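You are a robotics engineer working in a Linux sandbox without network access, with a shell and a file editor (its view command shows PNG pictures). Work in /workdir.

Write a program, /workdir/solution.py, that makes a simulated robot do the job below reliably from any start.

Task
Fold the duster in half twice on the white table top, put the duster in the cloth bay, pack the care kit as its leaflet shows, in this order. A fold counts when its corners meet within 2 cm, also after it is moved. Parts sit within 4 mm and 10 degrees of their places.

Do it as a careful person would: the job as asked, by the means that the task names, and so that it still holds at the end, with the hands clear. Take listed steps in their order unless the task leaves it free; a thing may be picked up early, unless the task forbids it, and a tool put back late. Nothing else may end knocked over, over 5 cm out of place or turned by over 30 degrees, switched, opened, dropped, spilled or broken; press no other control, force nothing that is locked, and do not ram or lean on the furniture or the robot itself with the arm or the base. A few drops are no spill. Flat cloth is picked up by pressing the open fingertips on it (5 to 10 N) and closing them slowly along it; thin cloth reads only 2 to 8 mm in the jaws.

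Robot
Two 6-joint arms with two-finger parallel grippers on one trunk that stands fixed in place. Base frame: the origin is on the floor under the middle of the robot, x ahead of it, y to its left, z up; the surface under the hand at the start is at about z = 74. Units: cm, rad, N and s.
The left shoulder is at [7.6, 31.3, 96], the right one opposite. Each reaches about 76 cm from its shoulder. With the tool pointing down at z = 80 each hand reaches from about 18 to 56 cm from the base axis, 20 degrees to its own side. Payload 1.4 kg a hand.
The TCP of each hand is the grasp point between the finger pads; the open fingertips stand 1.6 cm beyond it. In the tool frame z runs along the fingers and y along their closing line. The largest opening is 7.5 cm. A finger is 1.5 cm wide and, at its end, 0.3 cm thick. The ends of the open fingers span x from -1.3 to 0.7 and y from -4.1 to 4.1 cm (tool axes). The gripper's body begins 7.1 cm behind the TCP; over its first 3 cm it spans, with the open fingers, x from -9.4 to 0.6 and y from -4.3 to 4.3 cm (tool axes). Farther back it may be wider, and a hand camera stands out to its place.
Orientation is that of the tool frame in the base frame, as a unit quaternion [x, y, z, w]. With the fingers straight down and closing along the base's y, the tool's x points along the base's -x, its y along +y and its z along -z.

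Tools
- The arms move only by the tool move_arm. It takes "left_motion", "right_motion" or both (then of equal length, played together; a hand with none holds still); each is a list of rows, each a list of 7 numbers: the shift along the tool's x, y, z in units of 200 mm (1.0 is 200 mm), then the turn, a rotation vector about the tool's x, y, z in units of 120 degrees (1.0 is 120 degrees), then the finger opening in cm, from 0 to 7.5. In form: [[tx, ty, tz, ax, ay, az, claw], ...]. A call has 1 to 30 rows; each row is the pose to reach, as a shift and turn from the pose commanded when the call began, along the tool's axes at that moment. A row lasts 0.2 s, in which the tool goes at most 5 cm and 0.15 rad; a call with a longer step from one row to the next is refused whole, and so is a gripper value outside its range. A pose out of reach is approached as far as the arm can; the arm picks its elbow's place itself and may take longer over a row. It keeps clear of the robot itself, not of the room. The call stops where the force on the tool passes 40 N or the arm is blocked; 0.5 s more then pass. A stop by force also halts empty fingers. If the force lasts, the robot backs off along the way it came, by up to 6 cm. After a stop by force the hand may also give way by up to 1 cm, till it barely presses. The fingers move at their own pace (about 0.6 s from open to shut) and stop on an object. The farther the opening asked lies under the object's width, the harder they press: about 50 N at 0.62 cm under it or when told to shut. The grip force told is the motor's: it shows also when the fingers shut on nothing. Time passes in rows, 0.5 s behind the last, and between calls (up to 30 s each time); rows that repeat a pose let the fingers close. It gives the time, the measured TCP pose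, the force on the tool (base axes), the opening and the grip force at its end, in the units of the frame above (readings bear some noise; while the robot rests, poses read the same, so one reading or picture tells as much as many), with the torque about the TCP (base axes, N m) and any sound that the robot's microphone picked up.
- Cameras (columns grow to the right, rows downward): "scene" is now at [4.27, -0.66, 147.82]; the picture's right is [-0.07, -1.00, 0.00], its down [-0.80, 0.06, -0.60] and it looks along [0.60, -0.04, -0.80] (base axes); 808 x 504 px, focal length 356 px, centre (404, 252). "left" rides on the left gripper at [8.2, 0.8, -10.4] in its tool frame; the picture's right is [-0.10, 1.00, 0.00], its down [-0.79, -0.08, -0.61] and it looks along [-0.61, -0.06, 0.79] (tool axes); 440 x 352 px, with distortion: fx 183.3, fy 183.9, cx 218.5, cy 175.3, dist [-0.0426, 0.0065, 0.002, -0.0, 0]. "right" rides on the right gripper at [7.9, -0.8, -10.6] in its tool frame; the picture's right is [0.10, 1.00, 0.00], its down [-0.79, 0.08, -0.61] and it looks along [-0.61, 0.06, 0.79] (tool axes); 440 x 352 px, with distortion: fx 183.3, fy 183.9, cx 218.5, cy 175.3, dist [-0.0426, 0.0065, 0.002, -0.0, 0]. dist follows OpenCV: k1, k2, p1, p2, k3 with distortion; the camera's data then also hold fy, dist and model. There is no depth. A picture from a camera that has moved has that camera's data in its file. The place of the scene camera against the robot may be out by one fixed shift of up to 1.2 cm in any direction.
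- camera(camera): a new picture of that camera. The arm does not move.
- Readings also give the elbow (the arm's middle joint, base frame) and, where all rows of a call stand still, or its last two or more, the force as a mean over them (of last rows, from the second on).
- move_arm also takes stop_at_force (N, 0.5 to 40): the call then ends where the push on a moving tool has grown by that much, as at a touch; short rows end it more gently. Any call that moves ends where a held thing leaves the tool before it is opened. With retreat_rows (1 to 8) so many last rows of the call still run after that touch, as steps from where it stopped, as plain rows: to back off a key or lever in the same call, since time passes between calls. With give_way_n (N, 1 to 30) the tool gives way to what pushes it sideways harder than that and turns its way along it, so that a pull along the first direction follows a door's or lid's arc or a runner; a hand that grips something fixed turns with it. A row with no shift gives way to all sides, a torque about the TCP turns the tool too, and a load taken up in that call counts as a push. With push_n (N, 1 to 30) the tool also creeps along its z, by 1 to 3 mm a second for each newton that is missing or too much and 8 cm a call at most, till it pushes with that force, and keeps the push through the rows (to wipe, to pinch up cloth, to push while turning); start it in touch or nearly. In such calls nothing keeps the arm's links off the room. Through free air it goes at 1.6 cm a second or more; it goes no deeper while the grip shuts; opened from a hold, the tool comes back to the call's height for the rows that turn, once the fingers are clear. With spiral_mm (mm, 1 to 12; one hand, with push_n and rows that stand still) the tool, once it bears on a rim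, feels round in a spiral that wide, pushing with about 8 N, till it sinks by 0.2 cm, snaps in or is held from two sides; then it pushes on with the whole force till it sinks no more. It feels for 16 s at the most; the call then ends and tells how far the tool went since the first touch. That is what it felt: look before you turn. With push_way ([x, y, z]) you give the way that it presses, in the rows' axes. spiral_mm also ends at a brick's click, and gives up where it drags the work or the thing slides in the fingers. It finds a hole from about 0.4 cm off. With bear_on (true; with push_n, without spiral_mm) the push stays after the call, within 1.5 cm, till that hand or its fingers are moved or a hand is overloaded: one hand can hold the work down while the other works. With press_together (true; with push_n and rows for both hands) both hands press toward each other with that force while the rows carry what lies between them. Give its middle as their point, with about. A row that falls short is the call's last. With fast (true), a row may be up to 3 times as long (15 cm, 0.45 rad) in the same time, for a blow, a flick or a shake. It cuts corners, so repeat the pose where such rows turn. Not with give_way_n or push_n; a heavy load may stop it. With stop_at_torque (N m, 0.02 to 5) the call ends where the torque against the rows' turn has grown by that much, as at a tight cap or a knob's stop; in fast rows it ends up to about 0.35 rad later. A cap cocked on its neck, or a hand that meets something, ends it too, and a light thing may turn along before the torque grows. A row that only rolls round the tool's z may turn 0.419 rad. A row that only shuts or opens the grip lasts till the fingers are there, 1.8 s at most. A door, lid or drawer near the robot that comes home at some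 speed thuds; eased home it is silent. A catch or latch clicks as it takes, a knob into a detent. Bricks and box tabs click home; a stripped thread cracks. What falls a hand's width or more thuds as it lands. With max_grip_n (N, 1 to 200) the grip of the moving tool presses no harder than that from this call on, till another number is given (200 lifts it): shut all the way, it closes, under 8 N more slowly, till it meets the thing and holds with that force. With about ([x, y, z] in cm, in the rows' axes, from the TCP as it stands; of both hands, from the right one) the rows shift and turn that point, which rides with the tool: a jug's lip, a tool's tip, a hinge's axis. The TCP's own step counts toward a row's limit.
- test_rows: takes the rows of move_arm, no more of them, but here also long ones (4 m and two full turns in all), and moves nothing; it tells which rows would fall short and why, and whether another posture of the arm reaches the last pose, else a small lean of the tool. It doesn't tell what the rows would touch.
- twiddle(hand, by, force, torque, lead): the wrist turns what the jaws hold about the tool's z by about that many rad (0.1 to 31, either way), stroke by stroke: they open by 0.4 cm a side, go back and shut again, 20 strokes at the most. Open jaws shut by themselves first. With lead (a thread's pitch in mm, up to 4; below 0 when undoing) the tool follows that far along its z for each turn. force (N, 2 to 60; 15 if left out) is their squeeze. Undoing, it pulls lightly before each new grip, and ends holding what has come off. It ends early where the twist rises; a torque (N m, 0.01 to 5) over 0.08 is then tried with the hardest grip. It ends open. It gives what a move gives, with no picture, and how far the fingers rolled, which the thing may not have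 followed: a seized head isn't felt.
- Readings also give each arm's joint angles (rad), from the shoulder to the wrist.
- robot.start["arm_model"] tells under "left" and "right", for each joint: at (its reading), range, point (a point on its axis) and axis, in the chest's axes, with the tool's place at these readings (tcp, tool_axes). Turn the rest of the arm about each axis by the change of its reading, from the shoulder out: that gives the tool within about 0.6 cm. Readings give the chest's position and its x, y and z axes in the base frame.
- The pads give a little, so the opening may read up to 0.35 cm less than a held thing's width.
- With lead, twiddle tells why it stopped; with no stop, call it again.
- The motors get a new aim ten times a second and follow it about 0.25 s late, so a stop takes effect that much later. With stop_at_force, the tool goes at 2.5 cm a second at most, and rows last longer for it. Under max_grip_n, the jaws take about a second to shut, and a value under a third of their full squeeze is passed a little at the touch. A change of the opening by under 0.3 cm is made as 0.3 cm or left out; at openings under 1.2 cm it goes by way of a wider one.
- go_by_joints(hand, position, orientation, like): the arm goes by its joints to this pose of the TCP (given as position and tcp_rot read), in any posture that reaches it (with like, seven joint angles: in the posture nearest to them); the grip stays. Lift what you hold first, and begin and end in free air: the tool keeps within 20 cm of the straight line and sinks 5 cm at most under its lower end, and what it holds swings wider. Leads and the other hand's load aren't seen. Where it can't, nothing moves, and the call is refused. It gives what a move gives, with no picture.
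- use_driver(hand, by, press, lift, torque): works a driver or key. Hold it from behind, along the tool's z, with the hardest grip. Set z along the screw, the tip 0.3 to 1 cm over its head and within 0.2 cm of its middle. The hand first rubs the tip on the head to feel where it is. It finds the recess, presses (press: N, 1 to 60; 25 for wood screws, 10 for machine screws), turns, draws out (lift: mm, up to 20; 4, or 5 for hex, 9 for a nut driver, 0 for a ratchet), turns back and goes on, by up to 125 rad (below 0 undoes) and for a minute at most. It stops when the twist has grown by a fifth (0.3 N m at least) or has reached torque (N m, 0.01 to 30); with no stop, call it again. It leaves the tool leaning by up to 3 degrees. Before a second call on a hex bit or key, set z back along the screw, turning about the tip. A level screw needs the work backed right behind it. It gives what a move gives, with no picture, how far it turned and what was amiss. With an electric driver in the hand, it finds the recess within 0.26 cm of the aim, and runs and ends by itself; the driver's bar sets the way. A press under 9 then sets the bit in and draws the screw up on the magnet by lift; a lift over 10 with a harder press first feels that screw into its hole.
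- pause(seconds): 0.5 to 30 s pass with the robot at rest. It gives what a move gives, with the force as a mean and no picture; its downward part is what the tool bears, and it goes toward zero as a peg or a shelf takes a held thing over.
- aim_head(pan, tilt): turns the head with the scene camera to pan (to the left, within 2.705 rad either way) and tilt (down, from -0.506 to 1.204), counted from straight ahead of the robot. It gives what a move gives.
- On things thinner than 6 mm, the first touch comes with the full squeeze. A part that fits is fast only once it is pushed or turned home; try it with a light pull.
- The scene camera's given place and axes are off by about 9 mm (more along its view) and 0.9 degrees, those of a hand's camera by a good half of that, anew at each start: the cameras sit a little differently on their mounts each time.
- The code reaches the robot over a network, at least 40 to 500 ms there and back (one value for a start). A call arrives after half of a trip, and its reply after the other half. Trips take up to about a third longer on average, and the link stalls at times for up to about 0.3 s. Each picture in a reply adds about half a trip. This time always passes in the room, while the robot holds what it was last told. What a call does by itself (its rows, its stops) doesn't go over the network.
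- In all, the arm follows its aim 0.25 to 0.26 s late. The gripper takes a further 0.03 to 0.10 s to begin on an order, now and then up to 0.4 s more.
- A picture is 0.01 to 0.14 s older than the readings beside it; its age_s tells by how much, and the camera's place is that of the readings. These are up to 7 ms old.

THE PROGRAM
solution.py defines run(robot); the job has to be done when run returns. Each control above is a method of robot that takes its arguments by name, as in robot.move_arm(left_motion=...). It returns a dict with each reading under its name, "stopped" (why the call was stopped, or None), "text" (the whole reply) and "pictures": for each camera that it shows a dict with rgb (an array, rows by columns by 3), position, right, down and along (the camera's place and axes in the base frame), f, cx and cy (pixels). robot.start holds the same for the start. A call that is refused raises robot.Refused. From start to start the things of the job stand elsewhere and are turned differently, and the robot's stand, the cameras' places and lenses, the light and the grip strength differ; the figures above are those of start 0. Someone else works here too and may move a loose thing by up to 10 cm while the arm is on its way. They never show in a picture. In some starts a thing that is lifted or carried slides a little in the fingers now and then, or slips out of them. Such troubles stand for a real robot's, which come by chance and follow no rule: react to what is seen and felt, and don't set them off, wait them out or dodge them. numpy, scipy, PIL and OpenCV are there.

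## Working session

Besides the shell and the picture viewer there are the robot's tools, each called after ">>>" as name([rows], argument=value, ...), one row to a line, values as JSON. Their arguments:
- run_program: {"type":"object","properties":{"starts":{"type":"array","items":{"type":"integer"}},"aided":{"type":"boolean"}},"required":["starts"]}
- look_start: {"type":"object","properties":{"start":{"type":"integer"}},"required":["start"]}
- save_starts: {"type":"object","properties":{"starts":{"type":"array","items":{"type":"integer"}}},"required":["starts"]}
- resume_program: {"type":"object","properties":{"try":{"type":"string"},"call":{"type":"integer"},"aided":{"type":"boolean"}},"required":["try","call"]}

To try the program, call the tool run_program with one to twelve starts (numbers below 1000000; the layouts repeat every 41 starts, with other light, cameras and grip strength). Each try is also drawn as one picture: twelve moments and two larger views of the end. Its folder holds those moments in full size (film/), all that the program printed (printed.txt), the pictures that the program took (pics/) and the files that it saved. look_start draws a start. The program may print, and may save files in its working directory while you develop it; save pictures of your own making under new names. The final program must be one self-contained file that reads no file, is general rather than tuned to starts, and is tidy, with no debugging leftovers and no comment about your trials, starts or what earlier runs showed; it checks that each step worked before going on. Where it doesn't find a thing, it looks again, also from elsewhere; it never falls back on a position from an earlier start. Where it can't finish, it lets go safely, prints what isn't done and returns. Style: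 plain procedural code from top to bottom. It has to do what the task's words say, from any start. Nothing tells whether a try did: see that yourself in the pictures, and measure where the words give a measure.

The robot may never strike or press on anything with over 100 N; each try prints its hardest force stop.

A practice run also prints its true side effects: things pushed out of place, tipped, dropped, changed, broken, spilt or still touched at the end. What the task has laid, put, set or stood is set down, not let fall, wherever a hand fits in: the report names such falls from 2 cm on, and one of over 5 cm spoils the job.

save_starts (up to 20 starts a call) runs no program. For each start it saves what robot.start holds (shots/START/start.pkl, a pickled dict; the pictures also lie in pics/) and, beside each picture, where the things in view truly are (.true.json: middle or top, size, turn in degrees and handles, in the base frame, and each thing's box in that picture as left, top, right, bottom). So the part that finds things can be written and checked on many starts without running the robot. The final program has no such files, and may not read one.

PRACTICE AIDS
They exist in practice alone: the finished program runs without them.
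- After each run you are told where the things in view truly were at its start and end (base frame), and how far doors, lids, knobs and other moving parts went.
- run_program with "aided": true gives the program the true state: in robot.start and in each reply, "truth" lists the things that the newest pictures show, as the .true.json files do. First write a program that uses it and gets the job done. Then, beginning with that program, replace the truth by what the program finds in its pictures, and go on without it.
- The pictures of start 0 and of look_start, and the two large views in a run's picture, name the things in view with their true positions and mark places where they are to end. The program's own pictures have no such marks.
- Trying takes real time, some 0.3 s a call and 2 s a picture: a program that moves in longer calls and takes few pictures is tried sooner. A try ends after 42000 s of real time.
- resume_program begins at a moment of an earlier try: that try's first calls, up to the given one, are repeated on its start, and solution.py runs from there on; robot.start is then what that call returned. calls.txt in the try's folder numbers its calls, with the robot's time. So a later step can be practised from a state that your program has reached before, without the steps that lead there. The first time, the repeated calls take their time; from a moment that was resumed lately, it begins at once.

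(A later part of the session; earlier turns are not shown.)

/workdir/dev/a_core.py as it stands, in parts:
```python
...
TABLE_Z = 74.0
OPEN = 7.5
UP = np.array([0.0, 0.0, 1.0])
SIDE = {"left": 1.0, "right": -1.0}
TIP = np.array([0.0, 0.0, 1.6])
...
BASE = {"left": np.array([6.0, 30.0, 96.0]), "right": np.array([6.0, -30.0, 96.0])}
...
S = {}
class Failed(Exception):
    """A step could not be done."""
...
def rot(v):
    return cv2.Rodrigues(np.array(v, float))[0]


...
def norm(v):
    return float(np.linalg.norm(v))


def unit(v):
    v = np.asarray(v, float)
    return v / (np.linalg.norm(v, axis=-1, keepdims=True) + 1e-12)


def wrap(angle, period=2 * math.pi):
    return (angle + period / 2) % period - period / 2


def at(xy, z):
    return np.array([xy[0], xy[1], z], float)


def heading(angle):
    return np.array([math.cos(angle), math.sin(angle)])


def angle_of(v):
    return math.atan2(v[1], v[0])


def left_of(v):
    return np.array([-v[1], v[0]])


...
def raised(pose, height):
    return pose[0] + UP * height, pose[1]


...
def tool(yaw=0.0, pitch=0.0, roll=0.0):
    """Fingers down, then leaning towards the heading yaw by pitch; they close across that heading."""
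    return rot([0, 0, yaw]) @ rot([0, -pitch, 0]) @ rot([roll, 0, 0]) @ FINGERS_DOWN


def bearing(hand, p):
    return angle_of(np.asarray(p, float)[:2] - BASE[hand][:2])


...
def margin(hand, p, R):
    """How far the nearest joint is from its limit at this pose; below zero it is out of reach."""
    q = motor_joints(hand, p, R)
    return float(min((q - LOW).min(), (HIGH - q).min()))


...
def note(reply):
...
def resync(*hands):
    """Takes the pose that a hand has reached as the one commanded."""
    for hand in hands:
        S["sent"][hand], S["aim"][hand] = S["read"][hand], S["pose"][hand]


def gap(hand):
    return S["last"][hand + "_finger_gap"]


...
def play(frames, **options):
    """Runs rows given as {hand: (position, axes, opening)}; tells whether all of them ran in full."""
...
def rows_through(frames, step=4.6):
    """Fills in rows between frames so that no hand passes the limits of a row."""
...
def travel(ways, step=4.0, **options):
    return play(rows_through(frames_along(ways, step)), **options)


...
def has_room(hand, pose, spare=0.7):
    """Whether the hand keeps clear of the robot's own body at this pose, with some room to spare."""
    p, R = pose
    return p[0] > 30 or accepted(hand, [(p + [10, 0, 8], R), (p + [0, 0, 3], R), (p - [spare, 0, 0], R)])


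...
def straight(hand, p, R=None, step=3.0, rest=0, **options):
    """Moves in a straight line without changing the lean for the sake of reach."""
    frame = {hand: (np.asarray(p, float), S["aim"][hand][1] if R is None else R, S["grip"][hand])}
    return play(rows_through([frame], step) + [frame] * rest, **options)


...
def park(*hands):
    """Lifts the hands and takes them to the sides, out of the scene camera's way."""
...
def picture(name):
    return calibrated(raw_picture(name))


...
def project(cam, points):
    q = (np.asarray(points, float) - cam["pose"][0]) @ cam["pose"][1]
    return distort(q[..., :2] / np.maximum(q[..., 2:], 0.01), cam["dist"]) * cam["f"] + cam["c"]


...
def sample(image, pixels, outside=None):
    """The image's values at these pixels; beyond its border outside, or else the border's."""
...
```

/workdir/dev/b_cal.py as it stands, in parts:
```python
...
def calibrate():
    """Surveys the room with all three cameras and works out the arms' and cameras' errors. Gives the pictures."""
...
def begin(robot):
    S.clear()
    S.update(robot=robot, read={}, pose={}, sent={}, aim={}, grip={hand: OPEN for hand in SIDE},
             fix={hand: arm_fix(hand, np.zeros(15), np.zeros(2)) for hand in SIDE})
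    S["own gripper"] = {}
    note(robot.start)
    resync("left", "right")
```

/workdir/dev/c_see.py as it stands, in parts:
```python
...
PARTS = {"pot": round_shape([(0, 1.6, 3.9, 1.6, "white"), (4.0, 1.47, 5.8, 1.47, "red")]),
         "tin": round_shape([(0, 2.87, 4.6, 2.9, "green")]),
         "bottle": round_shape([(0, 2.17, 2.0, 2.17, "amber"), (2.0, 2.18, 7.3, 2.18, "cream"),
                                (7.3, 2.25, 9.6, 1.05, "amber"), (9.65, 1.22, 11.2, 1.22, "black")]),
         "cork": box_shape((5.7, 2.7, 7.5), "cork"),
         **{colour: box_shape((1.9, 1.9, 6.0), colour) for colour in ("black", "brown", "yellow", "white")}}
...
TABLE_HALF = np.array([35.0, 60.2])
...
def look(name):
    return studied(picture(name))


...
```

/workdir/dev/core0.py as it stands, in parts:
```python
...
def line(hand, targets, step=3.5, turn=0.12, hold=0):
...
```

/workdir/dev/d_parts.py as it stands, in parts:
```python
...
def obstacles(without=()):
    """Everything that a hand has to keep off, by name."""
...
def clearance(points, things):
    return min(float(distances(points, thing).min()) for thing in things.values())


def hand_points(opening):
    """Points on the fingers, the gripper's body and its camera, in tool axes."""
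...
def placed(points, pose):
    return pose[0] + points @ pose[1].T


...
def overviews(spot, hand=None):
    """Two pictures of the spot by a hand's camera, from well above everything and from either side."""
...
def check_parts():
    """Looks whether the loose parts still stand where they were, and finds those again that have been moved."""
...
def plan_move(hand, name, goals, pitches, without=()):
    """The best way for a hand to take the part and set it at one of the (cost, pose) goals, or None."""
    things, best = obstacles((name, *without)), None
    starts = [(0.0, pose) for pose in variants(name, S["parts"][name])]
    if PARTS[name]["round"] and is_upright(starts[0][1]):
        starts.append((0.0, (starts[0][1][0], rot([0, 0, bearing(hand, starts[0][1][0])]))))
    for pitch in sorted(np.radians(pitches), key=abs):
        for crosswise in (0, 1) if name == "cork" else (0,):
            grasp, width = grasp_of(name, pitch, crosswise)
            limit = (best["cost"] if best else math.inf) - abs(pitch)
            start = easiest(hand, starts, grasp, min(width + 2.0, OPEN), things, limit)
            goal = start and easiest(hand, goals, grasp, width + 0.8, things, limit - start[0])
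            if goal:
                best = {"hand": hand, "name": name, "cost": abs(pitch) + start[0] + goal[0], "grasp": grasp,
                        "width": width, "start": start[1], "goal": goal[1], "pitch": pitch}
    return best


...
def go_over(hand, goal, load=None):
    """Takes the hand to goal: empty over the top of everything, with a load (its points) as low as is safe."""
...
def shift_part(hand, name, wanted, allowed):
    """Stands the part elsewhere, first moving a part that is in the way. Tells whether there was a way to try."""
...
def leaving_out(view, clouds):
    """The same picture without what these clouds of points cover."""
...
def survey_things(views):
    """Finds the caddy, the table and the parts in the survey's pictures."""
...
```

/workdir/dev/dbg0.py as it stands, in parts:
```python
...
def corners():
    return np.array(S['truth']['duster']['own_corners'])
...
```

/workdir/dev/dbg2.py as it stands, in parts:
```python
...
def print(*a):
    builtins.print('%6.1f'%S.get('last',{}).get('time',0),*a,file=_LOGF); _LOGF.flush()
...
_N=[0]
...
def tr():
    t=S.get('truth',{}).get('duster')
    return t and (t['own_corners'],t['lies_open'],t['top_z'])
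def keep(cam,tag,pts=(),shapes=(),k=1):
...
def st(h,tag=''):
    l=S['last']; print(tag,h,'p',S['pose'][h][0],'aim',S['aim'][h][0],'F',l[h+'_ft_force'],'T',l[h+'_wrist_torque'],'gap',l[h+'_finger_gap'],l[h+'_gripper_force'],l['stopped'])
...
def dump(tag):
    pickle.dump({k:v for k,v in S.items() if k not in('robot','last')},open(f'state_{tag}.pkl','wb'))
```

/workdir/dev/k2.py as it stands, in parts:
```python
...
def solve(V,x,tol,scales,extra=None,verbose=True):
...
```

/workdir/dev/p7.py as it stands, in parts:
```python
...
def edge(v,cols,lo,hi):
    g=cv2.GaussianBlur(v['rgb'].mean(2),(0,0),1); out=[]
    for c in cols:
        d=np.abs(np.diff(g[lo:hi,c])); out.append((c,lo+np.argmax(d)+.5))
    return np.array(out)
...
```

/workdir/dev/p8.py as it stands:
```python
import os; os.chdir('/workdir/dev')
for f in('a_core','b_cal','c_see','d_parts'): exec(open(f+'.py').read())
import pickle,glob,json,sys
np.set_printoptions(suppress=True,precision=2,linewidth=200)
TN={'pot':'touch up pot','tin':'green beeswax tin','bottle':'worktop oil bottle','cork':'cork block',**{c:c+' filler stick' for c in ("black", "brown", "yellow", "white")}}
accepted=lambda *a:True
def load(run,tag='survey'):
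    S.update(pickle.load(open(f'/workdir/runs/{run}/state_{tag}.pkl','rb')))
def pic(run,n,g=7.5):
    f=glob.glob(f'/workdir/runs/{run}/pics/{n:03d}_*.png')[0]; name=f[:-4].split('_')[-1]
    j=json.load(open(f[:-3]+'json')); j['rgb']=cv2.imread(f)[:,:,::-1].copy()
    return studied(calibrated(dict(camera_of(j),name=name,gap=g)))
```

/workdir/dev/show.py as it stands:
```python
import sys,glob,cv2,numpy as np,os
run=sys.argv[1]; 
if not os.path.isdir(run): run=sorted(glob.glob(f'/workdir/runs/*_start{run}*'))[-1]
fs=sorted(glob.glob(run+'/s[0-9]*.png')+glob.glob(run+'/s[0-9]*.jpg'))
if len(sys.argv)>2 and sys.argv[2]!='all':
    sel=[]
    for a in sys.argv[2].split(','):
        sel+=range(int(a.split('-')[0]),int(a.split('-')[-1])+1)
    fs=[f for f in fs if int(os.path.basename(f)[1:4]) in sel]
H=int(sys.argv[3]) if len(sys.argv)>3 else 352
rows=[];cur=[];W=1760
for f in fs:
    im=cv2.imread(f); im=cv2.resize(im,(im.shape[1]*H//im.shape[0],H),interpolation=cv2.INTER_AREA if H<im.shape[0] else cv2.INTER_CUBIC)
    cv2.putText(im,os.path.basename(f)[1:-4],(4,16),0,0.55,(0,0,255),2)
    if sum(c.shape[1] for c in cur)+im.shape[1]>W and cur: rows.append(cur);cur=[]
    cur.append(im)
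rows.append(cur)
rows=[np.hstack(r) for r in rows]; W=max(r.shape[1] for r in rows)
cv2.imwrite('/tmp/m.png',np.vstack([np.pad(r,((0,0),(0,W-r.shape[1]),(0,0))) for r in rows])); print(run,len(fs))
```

View /tmp/m1.png

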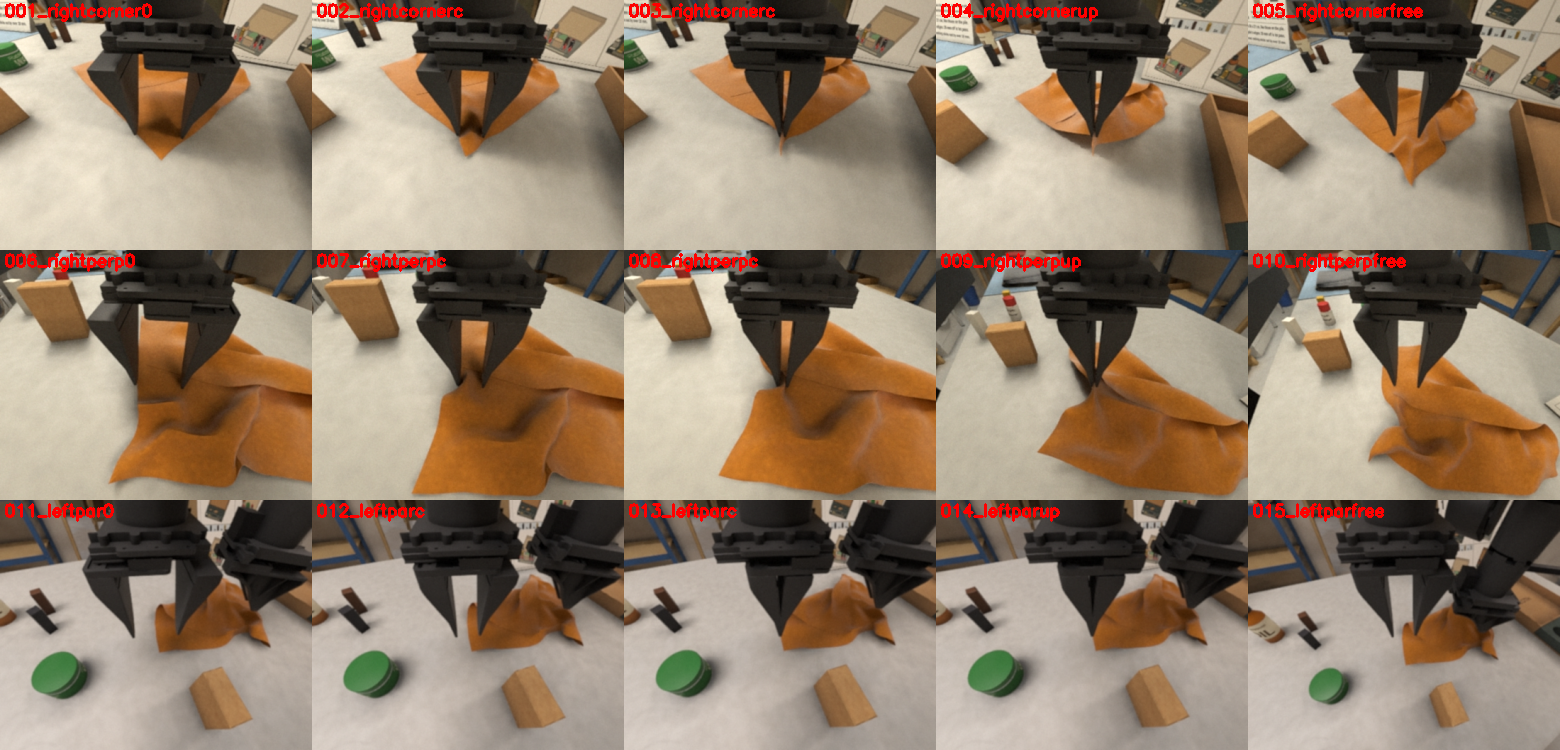

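View /tmp/m.png

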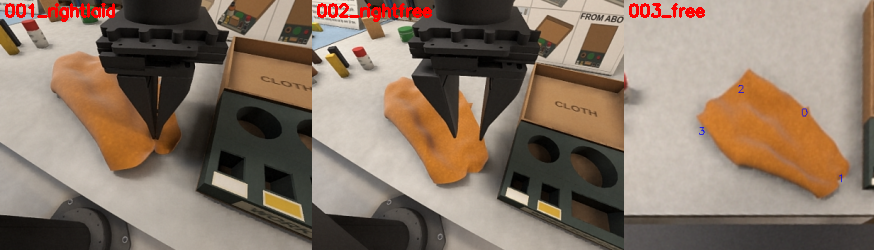

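```bash
cd /workdir; python3 dev/show.py runs/010_start8 1,4,5,8,9,12,13,14 230; cp /tmp/m.png /tmp/m1.png; for s in 12 20 21 3 9; do ls runs/014_start$s | grep -E "^s[0-9]" | paste -sd' '; done; sed -n '/^def run/,$p' runs/014_start12/solution.py | cut -c1-160; python3 - <<'E'
import cv2,glob,numpy as np
rows=[]
for s in (12,20,21,3,9):
    fs=[f for f in sorted(glob.glob(f'/workdir/runs/014_start{s}/s0*.png')) if cv2.imread(f).shape[0]==350][:4]
    rows+= [cv2.resize(cv2.imread(f),(220,220)) for f in fs]+[np.zeros((220,220,3),np.uint8)]*(4-len(fs))
rows+=[np.zeros((220,220,3),np.uint8)]*4
a=np.vstack([np.hstack(rows[i:i+8]) for i in (0,8,16)]); b=cv2.imread('/tmp/m1.png')
W=max(a.shape[1],b.shape[1]); cv2.imwrite('/tmp/m.png',np.vstack([np.pad(x,((0,0),(0,W-x.shape[1]),(0,0))) for x in (b,a)]))
E
```

```text
runs/010_start8 8
s001_start.png s002_left_corner.png s003_right_corner.png s004_scene.png s005_triangle.png s006_right_corner.png s007_rightdiag.png s008_rightdiag_free.png s009_right_corner.png s010_rightedge.png s011_rightedge_free.png s012_right_corner.png s013_rightacross.png s014_rightacross_free.png s015_right_corner.png s016_rightdiag2.png s017_rightdiag2_free.png
s001_start.png s002_left_corner.png s003_right_corner.png s004_scene.png s005_triangle.png s006_right_corner.png s007_rightdiag.png s008_rightdiag_free.png s009_right_corner.png s010_rightedge.png s011_rightedge_free.png s012_right_corner.png s013_rightacross.png s014_rightacross_free.png s015_right_corner.png s016_rightdiag2.png s017_rightdiag2_free.png
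s001_start.png s002_left_corner.png s003_right_corner.png s004_scene.png s005_triangle.png s006_right_corner.png s007_rightdiag.png s008_rightdiag_free.png s009_right_corner.png s010_rightedge.png s011_rightedge_free.png s012_right_corner.png s013_rightacross.png s014_rightacross_free.png s015_right_corner.png s016_rightdiag2.png s017_rightdiag2_free.png
s001_start.png s002_left_corner.png s003_right_corner.png s004_scene.png s005_triangle.png s006_right_corner.png s007_rightdiag.png s008_rightdiag_free.png s009_right_corner.png s010_rightedge.png s011_rightedge_free.png s012_right_corner.png s013_rightacross.png s014_rightacross_free.png s015_right_corner.png s016_rightdiag2.png s017_rightdiag2_free.png
s001_start.png s002_left_corner.png s003_right_corner.png s004_scene.png s005_triangle.png s006_right_corner.png s007_rightdiag.png s008_rightdiag_free.png s009_right_corner.png s010_rightedge.png s011_rightedge_free.png s012_right_corner.png s013_rightacross.png s014_rightacross_free.png s015_right_corner.png s016_rightdiag2.png s017_rightdiag2_free.png
def run(robot):
    dev_begin(robot); park('left','right'); picture('scene'); dev_zone()
    zone=S['zone']; y=zone['middle'][1]; near=zone['near']
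    o=see_cloth('start')
    for h in SIDE:
        tail=farthest(o,np.array([0,SIDE[h]])); nr=o[np.linalg.norm(o-tail,axis=1)<6]
        take_corner(h,tail,unit(tail-nr.mean(0)),inset=1.5 if h=='left' else 2.2)
    both_through([(near+10,y,12,22)])
    span=stretch(near+4,y,23,26); snap(); dist()
    both_through([(near+2,y,21,span),(near+8,y,16,span),(near+22,y,4,span),(near+27,y,1.5,span)])
    let_go('left','right'); park('left','right')
    o=see_cloth('triangle'); dist()
    out=np.array([-1.0,0]); g=farthest(o,out)
    first=True
    for name,rel,w,ins in (('diag',math.pi/2,3.5,1.0),('edge',math.pi/4,3.5,2.0),('across',0,3.0,1.4),('diag2',math.pi/2,4.5,2.5)):
        C=np.array(tr()[0]); 
        nr=o[np.linalg.norm(o-g,axis=1)<6]; out=unit(g-nr.mean(0))
        b=bearing('right',g); yaw=b+wrap(angle_of(out)+rel-b,math.pi)
        f=find_corner('right',g,out,yaw,w,feel=first); first=False
        if f is None: break
        tip=f[0]-at(out,0)*ins
        print('TRIAL',name,'yaw',yaw,'out',out)
        pinch('right',tip,f[1],w)
        straight('right',tip+UP*7-at(out,0)*1-f[1]@TIP,f[1]); snap('right',name)
        straight('right',tip+UP*0.5+at(out,0)*1-f[1]@TIP,f[1]); let_go('right'); snap('right',name+'_free')
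        g=f[0][:2]-S['shift']['right']+out
        o=cloth_outline(picture('right'),74.2,g,8)-S['shift']['right']; g=farthest(o[np.linalg.norm(o-g,axis=1)<6],out)
```

View /tmp/m.png

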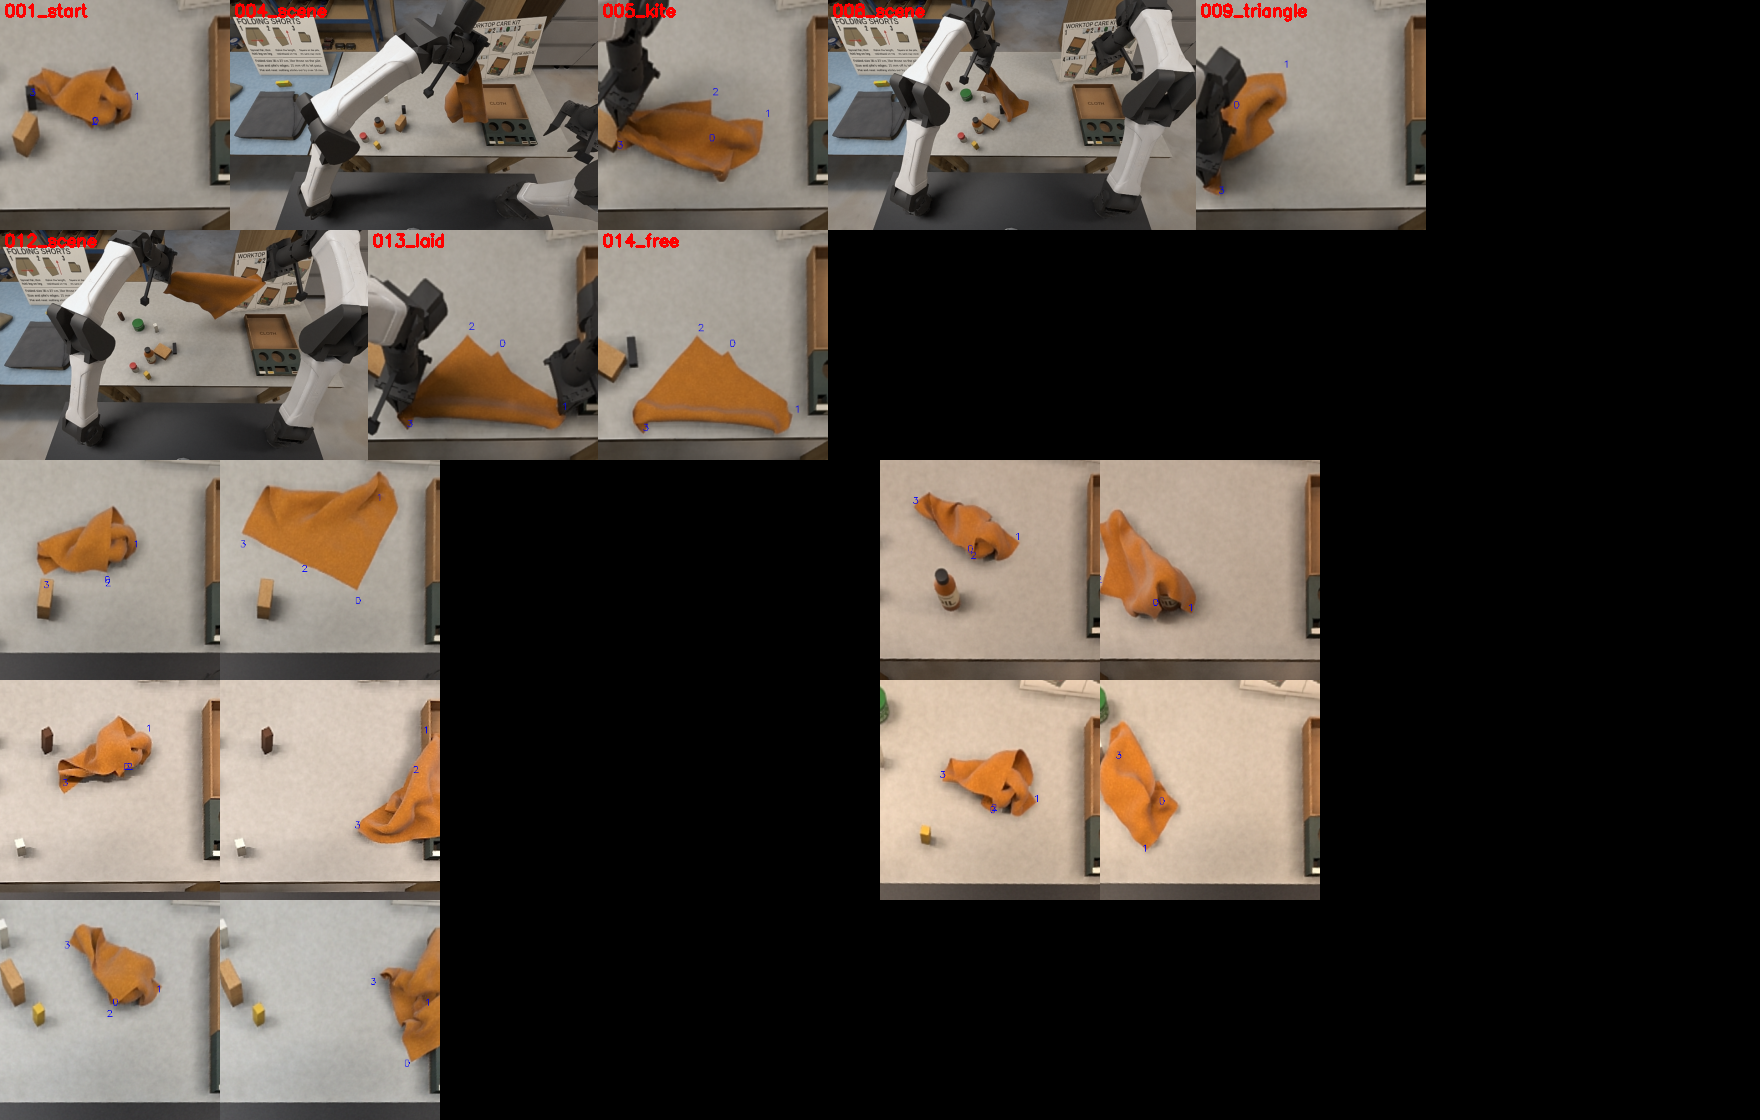

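```bash
cd /workdir/dev
cat > e_cloth.py <<'E'


# ---------------------------------------------------------------- seeing the duster

CLOTH = 28.0
CLOTH_Z = TABLE_Z + 0.15
SPACING = 0.25


def cloth_mask(view):
    """Which pixels show the orange duster."""
    view = leaving_out(view, [placed(PARTS[name]["edges"][0], pose) for name, pose in S["parts"].items()])
    red, yellow, _ = np.moveaxis(cv2.GaussianBlur(view["tones"], (0, 0), 0.6), -1, 0)
    core = cv2.morphologyEx(np.uint8((red > 0.27) & (red < 0.72) & (yellow > 0.52)), cv2.MORPH_OPEN, np.ones((2, 2)))
    return cv2.dilate(core, np.ones((5, 5))) * (red + yellow > 0.55) * view["free"]


def cloth_outline(view, middle, reach, z=CLOTH_Z):
    """The duster's outline on the level z within reach of middle, anticlockwise in even steps; or None."""
    steps = np.arange(-reach, reach, 0.125)
    places = np.stack(np.broadcast_arrays(middle[0] + steps, middle[1] + steps[:, None], z), -1)
    on_table = (np.abs(places[..., :2] - S["table"]) < TABLE_HALF + 2).all(-1)
    covered = sample(np.float32(cloth_mask(view)), project(view, places), 0) * on_table
    contours = cv2.findContours(np.uint8(cv2.GaussianBlur(covered, (0, 0), 1.0) > 0.45), cv2.RETR_EXTERNAL,
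                                cv2.CHAIN_APPROX_NONE)[0]
    largest = max(contours, key=cv2.contourArea, default=None)
    if largest is None or cv2.contourArea(largest) < 12 * 64:
        return None
    points = places[largest[:, 0, 1], largest[:, 0, 0], :2]
    points = points if cv2.contourArea(largest, oriented=True) > 0 else points[::-1]
    points = sum(np.roll(points, shift, 0) for shift in (-1, 0, 1)) / 3
    way = np.append(0, np.cumsum(np.linalg.norm(np.diff(points, axis=0), axis=1)))
    return np.stack([np.interp(np.arange(0, way[-1], SPACING), way, column) for column in points.T], 1)


def area_of(outline):
    return cv2.contourArea(np.float32(outline))


def see_cloth(tag=""):
    """The duster's outline from the head; if it does not show there, from the hands that are free."""
    view = look("scene")
    outline = cloth_outline(view, S["zone"] + [14, 0], 45)
    top(tag, view, outline)  # DEV
    for hand in SIDE:
        if outline is None and not any(map(has_cloth, SIDE)):
            views = overviews(at(S["zone"] + [8, 20 * SIDE[hand]], TABLE_Z), hand)
            outlines = [cloth_outline(view, S["zone"] + [14, 0], 45) for view in views]
            outline = max((one for one in outlines if one is not None), key=area_of, default=None)
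    if outline is None:
        raise Failed("the duster is not to be found")
    return outline


def corner_at(outline, index):
    """The corner at this point of the outline: its tip, the way into the cloth, and a flaw below 1 if it is square."""
    lines, rough = [], 0.0
    for way in (1, -1):
        leg = outline[(index + way * np.arange(3, 19)) % len(outline)]
        _, sizes, axes = np.linalg.svd(leg - leg.mean(0), full_matrices=False)
        lines.append((leg.mean(0), axes[0] * np.sign(axes[0] @ (leg[-1] - leg[0]))))
        rough = max(rough, sizes[1] / 4)
    (a, along_a), (b, along_b) = lines
    angle = wrap(angle_of(along_b) - angle_of(along_a))
    tip, inward = outline[index], heading(angle_of(along_a) + angle % (2 * math.pi) / 2)
    if not 0.6 < angle < 2.5:
        return {"tip": tip, "inward": inward, "flaw": 9.0}
    crossing = a + along_a * np.linalg.solve(np.column_stack([along_a, -along_b]), b - a)[0]
    flaw = norm([(angle - math.pi / 2) / 0.5, rough / 0.25, max(0.0, norm(crossing - tip) - 0.2) / 0.9])
    return {"tip": (tip + crossing) / 2 if flaw < 1 else tip, "inward": inward, "flaw": flaw}


def corners_of(outline):
    """The corners at all points where the outline sticks out."""
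    ahead, behind = np.roll(outline, -8, 0) - outline, outline - np.roll(outline, 8, 0)
    bend = np.arctan2(behind[:, 0] * ahead[:, 1] - behind[:, 1] * ahead[:, 0], (ahead * behind).sum(1))
    sharpest = np.max([np.roll(bend, shift) for shift in range(-7, 8)], 0)
    return [dict(corner_at(outline, i), index=i) for i in np.nonzero((bend == sharpest) & (bend > 0.6))[0]]


def whole_edges(outline):
    """The pairs of square corners with a whole edge of the duster between them, as (flaw, left one, right one)."""
    square, edges = [corner for corner in corners_of(outline) if corner["flaw"] < 1.5], []
    for left in square:
        for right in square:
            between = outline[np.arange(left["index"], left["index"] + (right["index"] - left["index"]) % len(outline))
                              % len(outline)]
            length, across = norm(right["tip"] - left["tip"]), left_of(unit(right["tip"] - left["tip"]))
            if CLOTH - 6 < length < CLOTH + 1.5 and len(between) * SPACING < CLOTH + 5:
                crooked = np.abs((between - left["tip"]) @ across).max()
                if crooked < 4:
                    edges.append((left["flaw"] + right["flaw"] + crooked / 2 + abs(length - CLOTH) / 3, left, right))
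    return sorted(edges, key=lambda edge: edge[0])


# ---------------------------------------------------------------- holding the duster

class LostHold(Exception):
    """The duster is not in the fingers as it should be."""


def has_cloth(hand):
    return S["grip"][hand] == 0 and gap(hand) > 0.07


def tip_of(hand):
    return placed(TIP, S["pose"][hand])


def holding(hand, spot, height, yaw, pitch=0.3):
    """The pose with the fingertips at this height over spot, leaning outwards as far as the reach needs."""
    tip, axis = at(spot, TABLE_Z + height), at(left_of(heading(bearing(hand, spot))), 0)
    for lean in np.arange(0, 1.5, 0.04):
        R = rot(-lean * axis) @ tool(yaw, pitch)
        if margin(hand, tip - R @ TIP, R) > 0.1:
            break
    return tip - R @ TIP, R


def pinching(hand, spot, yaw, z=TABLE_Z):
    """The pose with both fingertips on spot, closing across yaw and clear of everything; None if there is none."""
    things = obstacles(("duster",))
    for pitch in (0.0, 0.15, -0.15, 0.3, -0.3, 0.42, -0.42, 0.52, -0.52, 0.62, 0.7):
        R = tool(yaw, pitch)
        pose = (at(spot, z) - R @ TIP, R)
        if min(margin(hand, *raised(pose, up)) for up in (0, 5)) > 0.08 and \
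                clearance(placed(hand_points(5.0), raised(pose, 0.3)), things) > 0.6 and has_room(hand, pose):
            return pose
    return None


def press_down(hand, openings, force):
    """Presses the fingertips straight down on what lies under them while the fingers move."""
    p, R = S["aim"][hand]
    rows = [{hand: (p - UP * 0.04 * (k + 1), R, float(opening))} for k, opening in enumerate(openings)]
    return play(rows, push_n=force, push_way=[float(v) for v in R.T @ -UP])


def pinch(hand, pose, opening, force=6):
    """Pinches up the cloth under this pose and lifts it a little. Tells whether it is held."""
    S["grip"][hand] = opening
    play(rows_through([{hand: (*raised(pose, up), opening)} for up in (3.0, 1.5, 0.5)], 3.0))
    if not press_down(hand, [opening] * 4 + list(np.arange(opening - 0.4, 0.5, -0.4)) + [0] * 4, force):
        press_down(hand, [0] * 4, force)
    S["grip"][hand] = 0
    st(hand, "pinch")  # DEV
    straight(hand, *raised(S["aim"][hand], 4.0), step=2.0)
    resync(hand)
    print("   asked", placed(TIP, pose), "now", tip_of(hand), "gap", gap(hand))  # DEV
    return has_cloth(hand)


def take_corner(hand, corner, opening=3.4, either_way=False):
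    """Pinches the duster just inside this corner, closing across its diagonal; the hand's camera aims it."""
    tip, inward = corner["tip"], corner["inward"]
    for wider in (0.0, 0.8, 1.8):
        S["grip"][hand], inset = min(opening + wider, OPEN), min(opening + wider, 4.5) / 2 + 0.6
        yaws = [angle_of(inward) + turn for turn in (0, 0.3, -0.3, 0.6, -0.6) + (math.pi,) * either_way]
        pose = next(filter(None, (pinching(hand, tip + inward * inset, yaw) for yaw in yaws)), None)
        if pose is None:
            break
        if wider:
            straight(hand, *raised(pose, 5.0))
        elif not go_over(hand, raised(pose, 5.0)):
            break
        view = look(hand)
        outline = cloth_outline(view, tip, 9)
        close = [] if outline is None else np.nonzero(np.linalg.norm(outline - tip, axis=1) < 3.5)[0]
        if not len(close):
            break
        seen = corner_at(outline, close[np.argmin(outline[close] @ inward)])
        keep(view, hand + "_corner", [at(seen["tip"], CLOTH_Z), at(seen["tip"] + seen["inward"] * inset, CLOTH_Z)])  # DEV
        print("corner", hand, "scene", tip, inward, "hand", seen["tip"], seen["inward"], "%.2f" % seen["flaw"], near_corner(seen["tip"]))  # DEV
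        tip, inward = seen["tip"], seen["inward"] if seen["flaw"] < 1.2 else inward
        pose = (pose[0] + at(tip + inward * inset - placed(TIP, pose)[:2], 0), pose[1])
        if pinch(hand, pose, S["grip"][hand]):
            S["inset"][hand] = inset
            keep(look(hand), hand + "_held")  # DEV
            return
    raise LostHold


def carry_cloth(ways, step=3.0):
    """Takes the hands that hold the duster along their ways."""
    whole = travel(ways, step)
    if not whole and all(map(has_cloth, ways)):
        travel({hand: way[-1:] for hand, way in ways.items()}, step)
    if not all(map(has_cloth, ways)):
        raise LostHold


def abreast(stations, span, yaw):
    """The ways of both hands side by side through stations (x from the zone's near end, height)."""
    return {hand: [holding(hand, S["zone"] + [x, side * span / 2], height, -side * yaw) for x, height in stations]
            for hand, side in SIDE.items()}


def stretch(x, height, span, yaw):
    """Draws the hands apart till the cloth between them is taut. Gives their distance then."""
    while True:
        carry_cloth(abreast([(x, height)], span, yaw))
        apart = norm(tip_of("left") - tip_of("right"))
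        print("stretch", round(span, 1), round(apart, 2), gap("left"), gap("right"))  # DEV
        if span - apart > 1.2 or span > 42:
            return apart
        span += 2.5


def let_go(*hands):
    """Opens the fingers close over the table and lifts them off the cloth."""
    play([{hand: (*raised(S["aim"][hand], 0.05 * k), opening) for hand in hands}
          for k, opening in enumerate([0.6, 1.2, 1.8, 2.4, 3.0, 3.0], 1)])
    travel({hand: [raised(S["aim"][hand], 7.0)] for hand in hands}, step=2.5)


def lay_aside():
    """After a mishap: lays down in the zone what a hand still holds, and takes the hands away."""
    for hand in SIDE:
        if not has_cloth(hand):
            S["grip"][hand] = 3.0
            park(hand)
    holders = [hand for hand in SIDE if has_cloth(hand)]
    if len(holders) == 2:
        travel(abreast([(6, 24), (24, 1.5)], min(20.0, norm(tip_of("left") - tip_of("right")) + 2), 0.8))
    elif holders:
        travel({holders[0]: trailing_way(holders[0])})
    if holders:
        let_go(*holders)
    park("left", "right")


# ---------------------------------------------------------------- spreading the duster

def trailing_way(hand):
    """A way that lifts the duster off the table and draws it across the zone, so that its farthest corner trails."""
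    side, here = SIDE[hand], tip_of(hand)[:2]
    first, last = S["zone"] + [-1, -15 * side], S["zone"] + [25, 19 * side]
    way = [(here, 8), (0.6 * here + 0.4 * (S["zone"] + [12, 0]), 28), (first + [6, 5 * side], 40), (first, 39),
           (0.1 * first + 0.9 * last, 5), (last, 2)]
    return [holding(hand, spot, height, -0.7 * side) for spot, height in way]


def lay_away(length, span, yaw):
    """With the duster hanging from both hands by this length, lays it on the table going away from the robot."""
    carry_cloth(abreast([(-5, length + 1), (1.15 * length - 7, 3), (1.15 * length - 3, 2)], span, yaw))


def lift_between(length, span, yaw):
    """Lifts the duster by both hands till it hangs free over the zone's near end, and stretches it. Gives its span."""
    here = (tip_of("left") + tip_of("right"))[0] / 2 - S["zone"][0]
    span = min(span, norm(tip_of("left") - tip_of("right")))
    carry_cloth(abreast([(0.7 * here, 14), (0, length + 3)], max(span, 20.0), yaw))
    return stretch(-5, length + 3, max(span, 20.0) + 2, yaw)


def untangle(outline):
    """Gets from any heap to a spread duster: by one end, then by a diagonal, then by two neighbouring corners."""
    middle = outline.mean(0)
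    ends = sorted(corners_of(outline), key=lambda corner: -norm(corner["tip"] - middle))
    ends = [dict(end, inward=unit(end["inward"] + unit(middle - end["tip"]))) for end in ends]
    hand, end = next(((hand, end) for end in ends for hand in sorted(SIDE, key=lambda hand: SIDE[hand] * end["inward"][1])
                      if any(pinching(hand, end["tip"] + 3 * end["inward"], angle_of(end["inward"]) + turn)
                             for turn in (0, math.pi))), (None, None))
    if hand is None:
        raise Failed("the duster lies out of reach")
    other = "left" if hand == "right" else "right"
    take_corner(hand, end, 6.5, either_way=True)
    carry_cloth({hand: trailing_way(hand)}, 3.5)

    held = tip_of(hand)[:2]
    corner = max(corners_of(see_cloth("kite")), key=lambda corner: norm(corner["tip"] - held) - min(corner["flaw"], 2))
    take_corner(other, corner)
    span = lift_between(20, 28, 1.1)
    lay_away(22, span, 1.1)
    let_go(hand)

    ends = [tip_of(one)[:2] for one in SIDE]
    corner = max(corners_of(see_cloth("triangle")),
                 key=lambda corner: (corner["tip"] - ends[0]) @ left_of(unit(ends[0] - ends[1])) - 3 * min(corner["flaw"], 2))
    take_corner(hand, corner)
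    span = lift_between(26, 20, 0.8)
    lay_away(26, span, 0.8)
    let_go("left", "right")
    park("left", "right")


# ---------------------------------------------------------------- the cloth's place

def choose_zone():
    """The middle of the near end of the patch of table on which the duster is spread."""
    x, y = S["table"]
    S["zone"] = np.array([max(25.0, x - 31), max(y + 1.5, -7.0)])
    S["inset"] = {}


def in_zone(spots, extra=0.0):
    x, y = (spots - S["zone"]).T
    return (x < 40 + extra) & (y < 25 + extra)


def note_duster(outline):
    (x, y), sizes, angle = cv2.minAreaRect(np.float32(outline))
    S["duster"] = ((np.array([x, y, TABLE_Z]), rot([0, 0, math.radians(angle)])), np.append(sizes, 4.4) / 2, False)


def clear_zone():
    """Stands the parts that are in the duster's way farther to the left."""
    for _ in range(16):
        check_parts()
        extra = {name: 5.0 if name == "bottle" else PARTS[name]["size"][0] / 2 - 1 for name in S["parts"]}
        names = [name for name, pose in S["parts"].items() if in_zone(pose[0][:2], extra[name])]
        names.sort(key=lambda name: (name != "bottle", norm(S["parts"][name][0][:2] - BASE["left"][:2])))
        if not any(shift_part("left", name, S["zone"] + [8, 40], lambda spots: ~in_zone(spots, extra[name] + 1.5))
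                   for name in names):
            print("zone left with", names)  # DEV
            break
        park("left")
E
cat > dbg3.py <<'E'

def top(tag='',cam=None,outline=None,k=6,c=None,pts=()):
    cam=cam or picture('scene'); _N[0]+=1
    c=c if c is not None else S['zone']+[14,0]
    x1,y1=c[0]+24,c[1]+25
    X,Y=np.meshgrid(x1-np.arange(48*k)/k,y1-np.arange(50*k)/k,indexing='ij')
    im=sample(cam['rgb'],project(cam,np.stack([X,Y,0*X+74.2],-1)))[:,:,::-1].copy()
    px=lambda q:(int((y1-q[1])*k),int((x1-q[0])*k))
    t=S['truth'].get('duster'); off=gauge()
    if t:
        for i,q in enumerate(t['own_corners']):
            u=px(np.array(q[:2])+off); cv2.putText(im,str(i),(u[0]-4,u[1]+4),0,0.45,(255,0,0),1)
    if outline is not None:
        for q in corners_of(outline):
            if q['flaw']<1.5: cv2.line(im,px(q['tip']-q['inward']*2.5),px(q['tip']-q['inward']*1),(0,160,0) if q['flaw']<1 else (0,0,255),2)
    for q in pts: cv2.drawMarker(im,px(q),(0,160,0),cv2.MARKER_CROSS,9,1)
    cv2.imwrite(f's{_N[0]:03d}_T{tag}.png',im)
    print('top',_N[0],tag,tr(),'area',outline is not None and round(area_of(outline)), dists())
    return cam
def gauge():
    t=S['truth'].get('care kit caddy')
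    if t and 'gauge' not in S: S['gauge']=S['caddy'][0][:2]-t['centre'][:2]
    return S.get('gauge',np.zeros(2))
def dists():
    if not tr(): return
    C=np.array(tr()[0]); return [round(norm(C[i]-C[j]),1) for i,j in((0,1),(1,2),(2,3),(3,0),(0,2),(1,3))]
def near_corner(p):
    if not tr(): return
    E=np.array(tr()[0])[:,:2]+gauge()-p; i=int(np.linalg.norm(E,axis=1).argmin()); return i,E[i].round(1)
def resume(robot,run,tag):
    begin(robot); keepers={k:S[k] for k in('robot','last')}
    S.update(pickle.load(open(f'/workdir/runs/{run}/state_{tag}.pkl','rb'))); S.update(keepers); note(robot.start)
def mark(tag):
    note(S['robot'].pause(seconds=0.5)); dump(tag); print('MARK',tag)
E
cat > f1.py <<'E'

def fold_once(left, right):
    take_corner("left", left); take_corner("right", right)
    span = lift_between(26, 21, 0.8)
    lay_away(26, span, 0.8)
    outline = see_cloth("laid")
    mark('laid')
    edges = [e for e in whole_edges(outline) if e[1]["tip"][1] - e[2]["tip"][1] > 24]
    print("edges", [(round(e[0], 2), e[1]["tip"], e[2]["tip"]) for e in edges])
    if not edges:
        let_go("left", "right"); park("left", "right"); return False
    _, left, right = edges[0]
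    middle = (left["tip"] + right["tip"]) / 2; across = unit(left["tip"] - right["tip"]); ahead = -left_of(across)
    ways = {}
    for hand, side in SIDE.items():
        a = tip_of(hand)[:2]; b = middle + ahead * S["inset"][hand] * 0.75 + across * side * span / 2
        yaw = angle_of(ahead) - 0.8 * side
        ways[hand] = [holding(hand, a + (b - a) * s, h, yaw, p) for s, h, p in ((0.15, 6, .3), (0.35, 9.5, .3), (0.55, 10.5, .3), (0.75, 7.5, .3), (0.92, 3.5, .3), (1, 1.5, .25), (1, 0.6, .25))]
    carry_cloth(ways, 2.0)
    for hand in SIDE: keep(look(hand), hand + "_placed")
    print('placed', tr(), dists())
    let_go("left", "right")
    for hand in SIDE: keep(look(hand), hand + "_free")
    park("left", "right")
    see_cloth("half"); mark('half')
    return True

def run(robot):
    begin(robot)
    survey_things(calibrate())
    choose_zone(); park('left', 'right'); print('zone', S['zone'], S['table'])
    try:
        note_duster(see_cloth('start'))
        clear_zone()
        mark('clear')
        for attempt in range(4):
            try:
                outline = see_cloth('loop')
                edges = [e for e in whole_edges(outline) if e[1]["tip"][1] - e[2]["tip"][1] > 12]
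                print("edges", [(round(e[0], 2), e[1]["tip"], e[2]["tip"]) for e in edges])
                if edges:
                    if fold_once(*edges[0][1:]): break
                elif attempt < 2: untangle(outline)
                else: break
            except LostHold:
                print('LOST', gap('left'), gap('right')); lay_aside()
    except Failed as e:
        print('FAILED', e)
E
python3 - <<'E'
p='/workdir/dev/d_parts.py'; s=open(p).read()
s=s.replace('''    things, best = obstacles((name, *without)), None''','''    things, best = obstacles((name, "duster", *without)), None''')
open(p,'w').write(s)
E
cat > mk.sh <<'E'
#!/bin/bash
cd /workdir/dev; cat a_core.py b_cal.py c_see.py d_parts.py e_cloth.py dbg2.py dbg3.py "$@" > ../solution.py; python3 -m pyflakes ../solution.py 2>/dev/null | grep -v redefinition | head; python3 -c "import ast;ast.parse(open('../solution.py').read())"
E
chmod +x mk.sh; ./mk.sh f1.py
cat > /tmp/q.py <<'E'
exec(open('/workdir/dev/p8.py').read()); exec(open('e_cloth.py').read())
import time
for run in ('025_start7','025_start27','025_start19'):
    load(run); choose_zone(); top=lambda *a:0
    n=int(sorted(glob.glob(f'/workdir/runs/{run}/pics/*scene.png'))[2].split('/')[-1][:3])
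    v=pic(run,n); t=time.time(); o=cloth_outline(v,S['zone']+[14,0],45); print(S['zone'],time.time()-t,len(o),area_of(o),cv2.contourArea(np.float32(o),oriented=True))
    for c in corners_of(o): print('  ',c['tip'],c['inward'],round(c['flaw'],2))
sq=np.vstack([np.linspace(a,b,112,endpoint=False) for a,b in (((0,14),(0,-14)),((0,-14),(28,-14)),((28,-14),(28,14)),((28,14),(0,14)))])
print(cv2.contourArea(np.float32(sq),oriented=True),[(round(e[0],2),e[1]['tip'],e[2]['tip'],e[1]['inward']) for e in whole_edges(sq)])
for h,w in abreast([(-5,29),(-5,27),(23,3),(27,2)],23,0.8).items(): print(h,[(p.round(1),round(margin(h,p,R),2),R[:,2].round(2)) for p,R in w])
E
python3 /tmp/q.py
```

```text
[25.   -5.41] 0.06673645973205566 237 159.335588831886 159.335588831886
   [ 42.99 -15.8 ] [-0.75  0.66] 0.93
   [45.83 -8.65] [-0.98  0.18] 1.24
   [44.01 -5.11] [-0.79 -0.61] 9.0
   [37.02  4.58] [-0.27 -0.96] 1.65
   [33.92  4.39] [ 0.71 -0.7 ] 1.88
   [33.55 -8.44] [0.98 0.2 ] 9.0
   [ 35.04 -12.33] [0.8 0.6] 9.0
   [ 38.03 -15.46] [0.29 0.96] 2.98
[30.89 -0.74] 0.04745912551879883 273 158.9628104303962 158.9628104303962
   [54.15 -9.66] [-0.24  0.97] 1.51
   [60.88 -4.78] [-0.57  0.82] 2.08
   [62.35 -1.11] [-0.99  0.12] 2.02
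   [63.24 11.16] [-0.96 -0.28] 0.52
   [58.61 14.02] [ 0.26 -0.97] 0.85
   [56.05  8.24] [ 0.99 -0.13] 9.0
   [55.23  4.73] [ 0.82 -0.57] 9.0
   [50.65  0.76] [ 0.89 -0.45] 1.01
   [50.02 -5.86] [1.   0.03] 1.63
[25. -7.] 0.04531455039978027 230 159.29113124875062 159.29113124875062
   [ 39.97 -21.22] [-0.29  0.96] 1.69
   [ 44.12 -17.24] [-0.92  0.4 ] 1.12
   [38.26 -1.46] [-0.4  -0.92] 0.86
   [32.48 -2.21] [ 0.91 -0.41] 1.88
   [ 32.43 -14.35] [ 0.96 -0.28] 9.0
   [ 32.53 -17.58] [0.91 0.41] 9.0
   [ 35.51 -20.76] [0.41 0.91] 2.43
784.0 [(np.float64(0.0), array([ 0., 14.]), array([  0., -14.]), array([ 0.71, -0.71])), (np.float64(0.0), array([  0., -14.]), array([ 28., -14.]), array([0.71, 0.71])), (np.float64(0.0), array([ 28., -14.]), array([28., 14.]), array([-0.71,  0.71])), (np.float64(0.0), array([28., 14.]), array([ 0., 14.]), array([-0.71, -0.71]))]
left [(array([ 19.7,   4.8, 104.5]), 0.26, array([ 0.21, -0.21, -0.96])), (array([ 19.7,   4.8, 102.5]), 0.34, array([ 0.21, -0.21, -0.96])), (array([47.7,  4.8, 78.5]), 0.75, array([ 0.21, -0.21, -0.96])), (array([51.7,  4.8, 77.5]), 0.46, array([ 0.21, -0.21, -0.96]))]
right [(array([ 19.7, -18.8, 104.5]), 0.24, array([ 0.21,  0.21, -0.96])), (array([ 19.7, -18.8, 102.5]), 0.31, array([ 0.21,  0.21, -0.96])), (array([ 47.7, -18.8,  78.5]), 1.09, array([ 0.21,  0.21, -0.96])), (array([ 51.7, -18.8,  77.5]), 0.86, array([ 0.21,  0.21, -0.96]))]
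```

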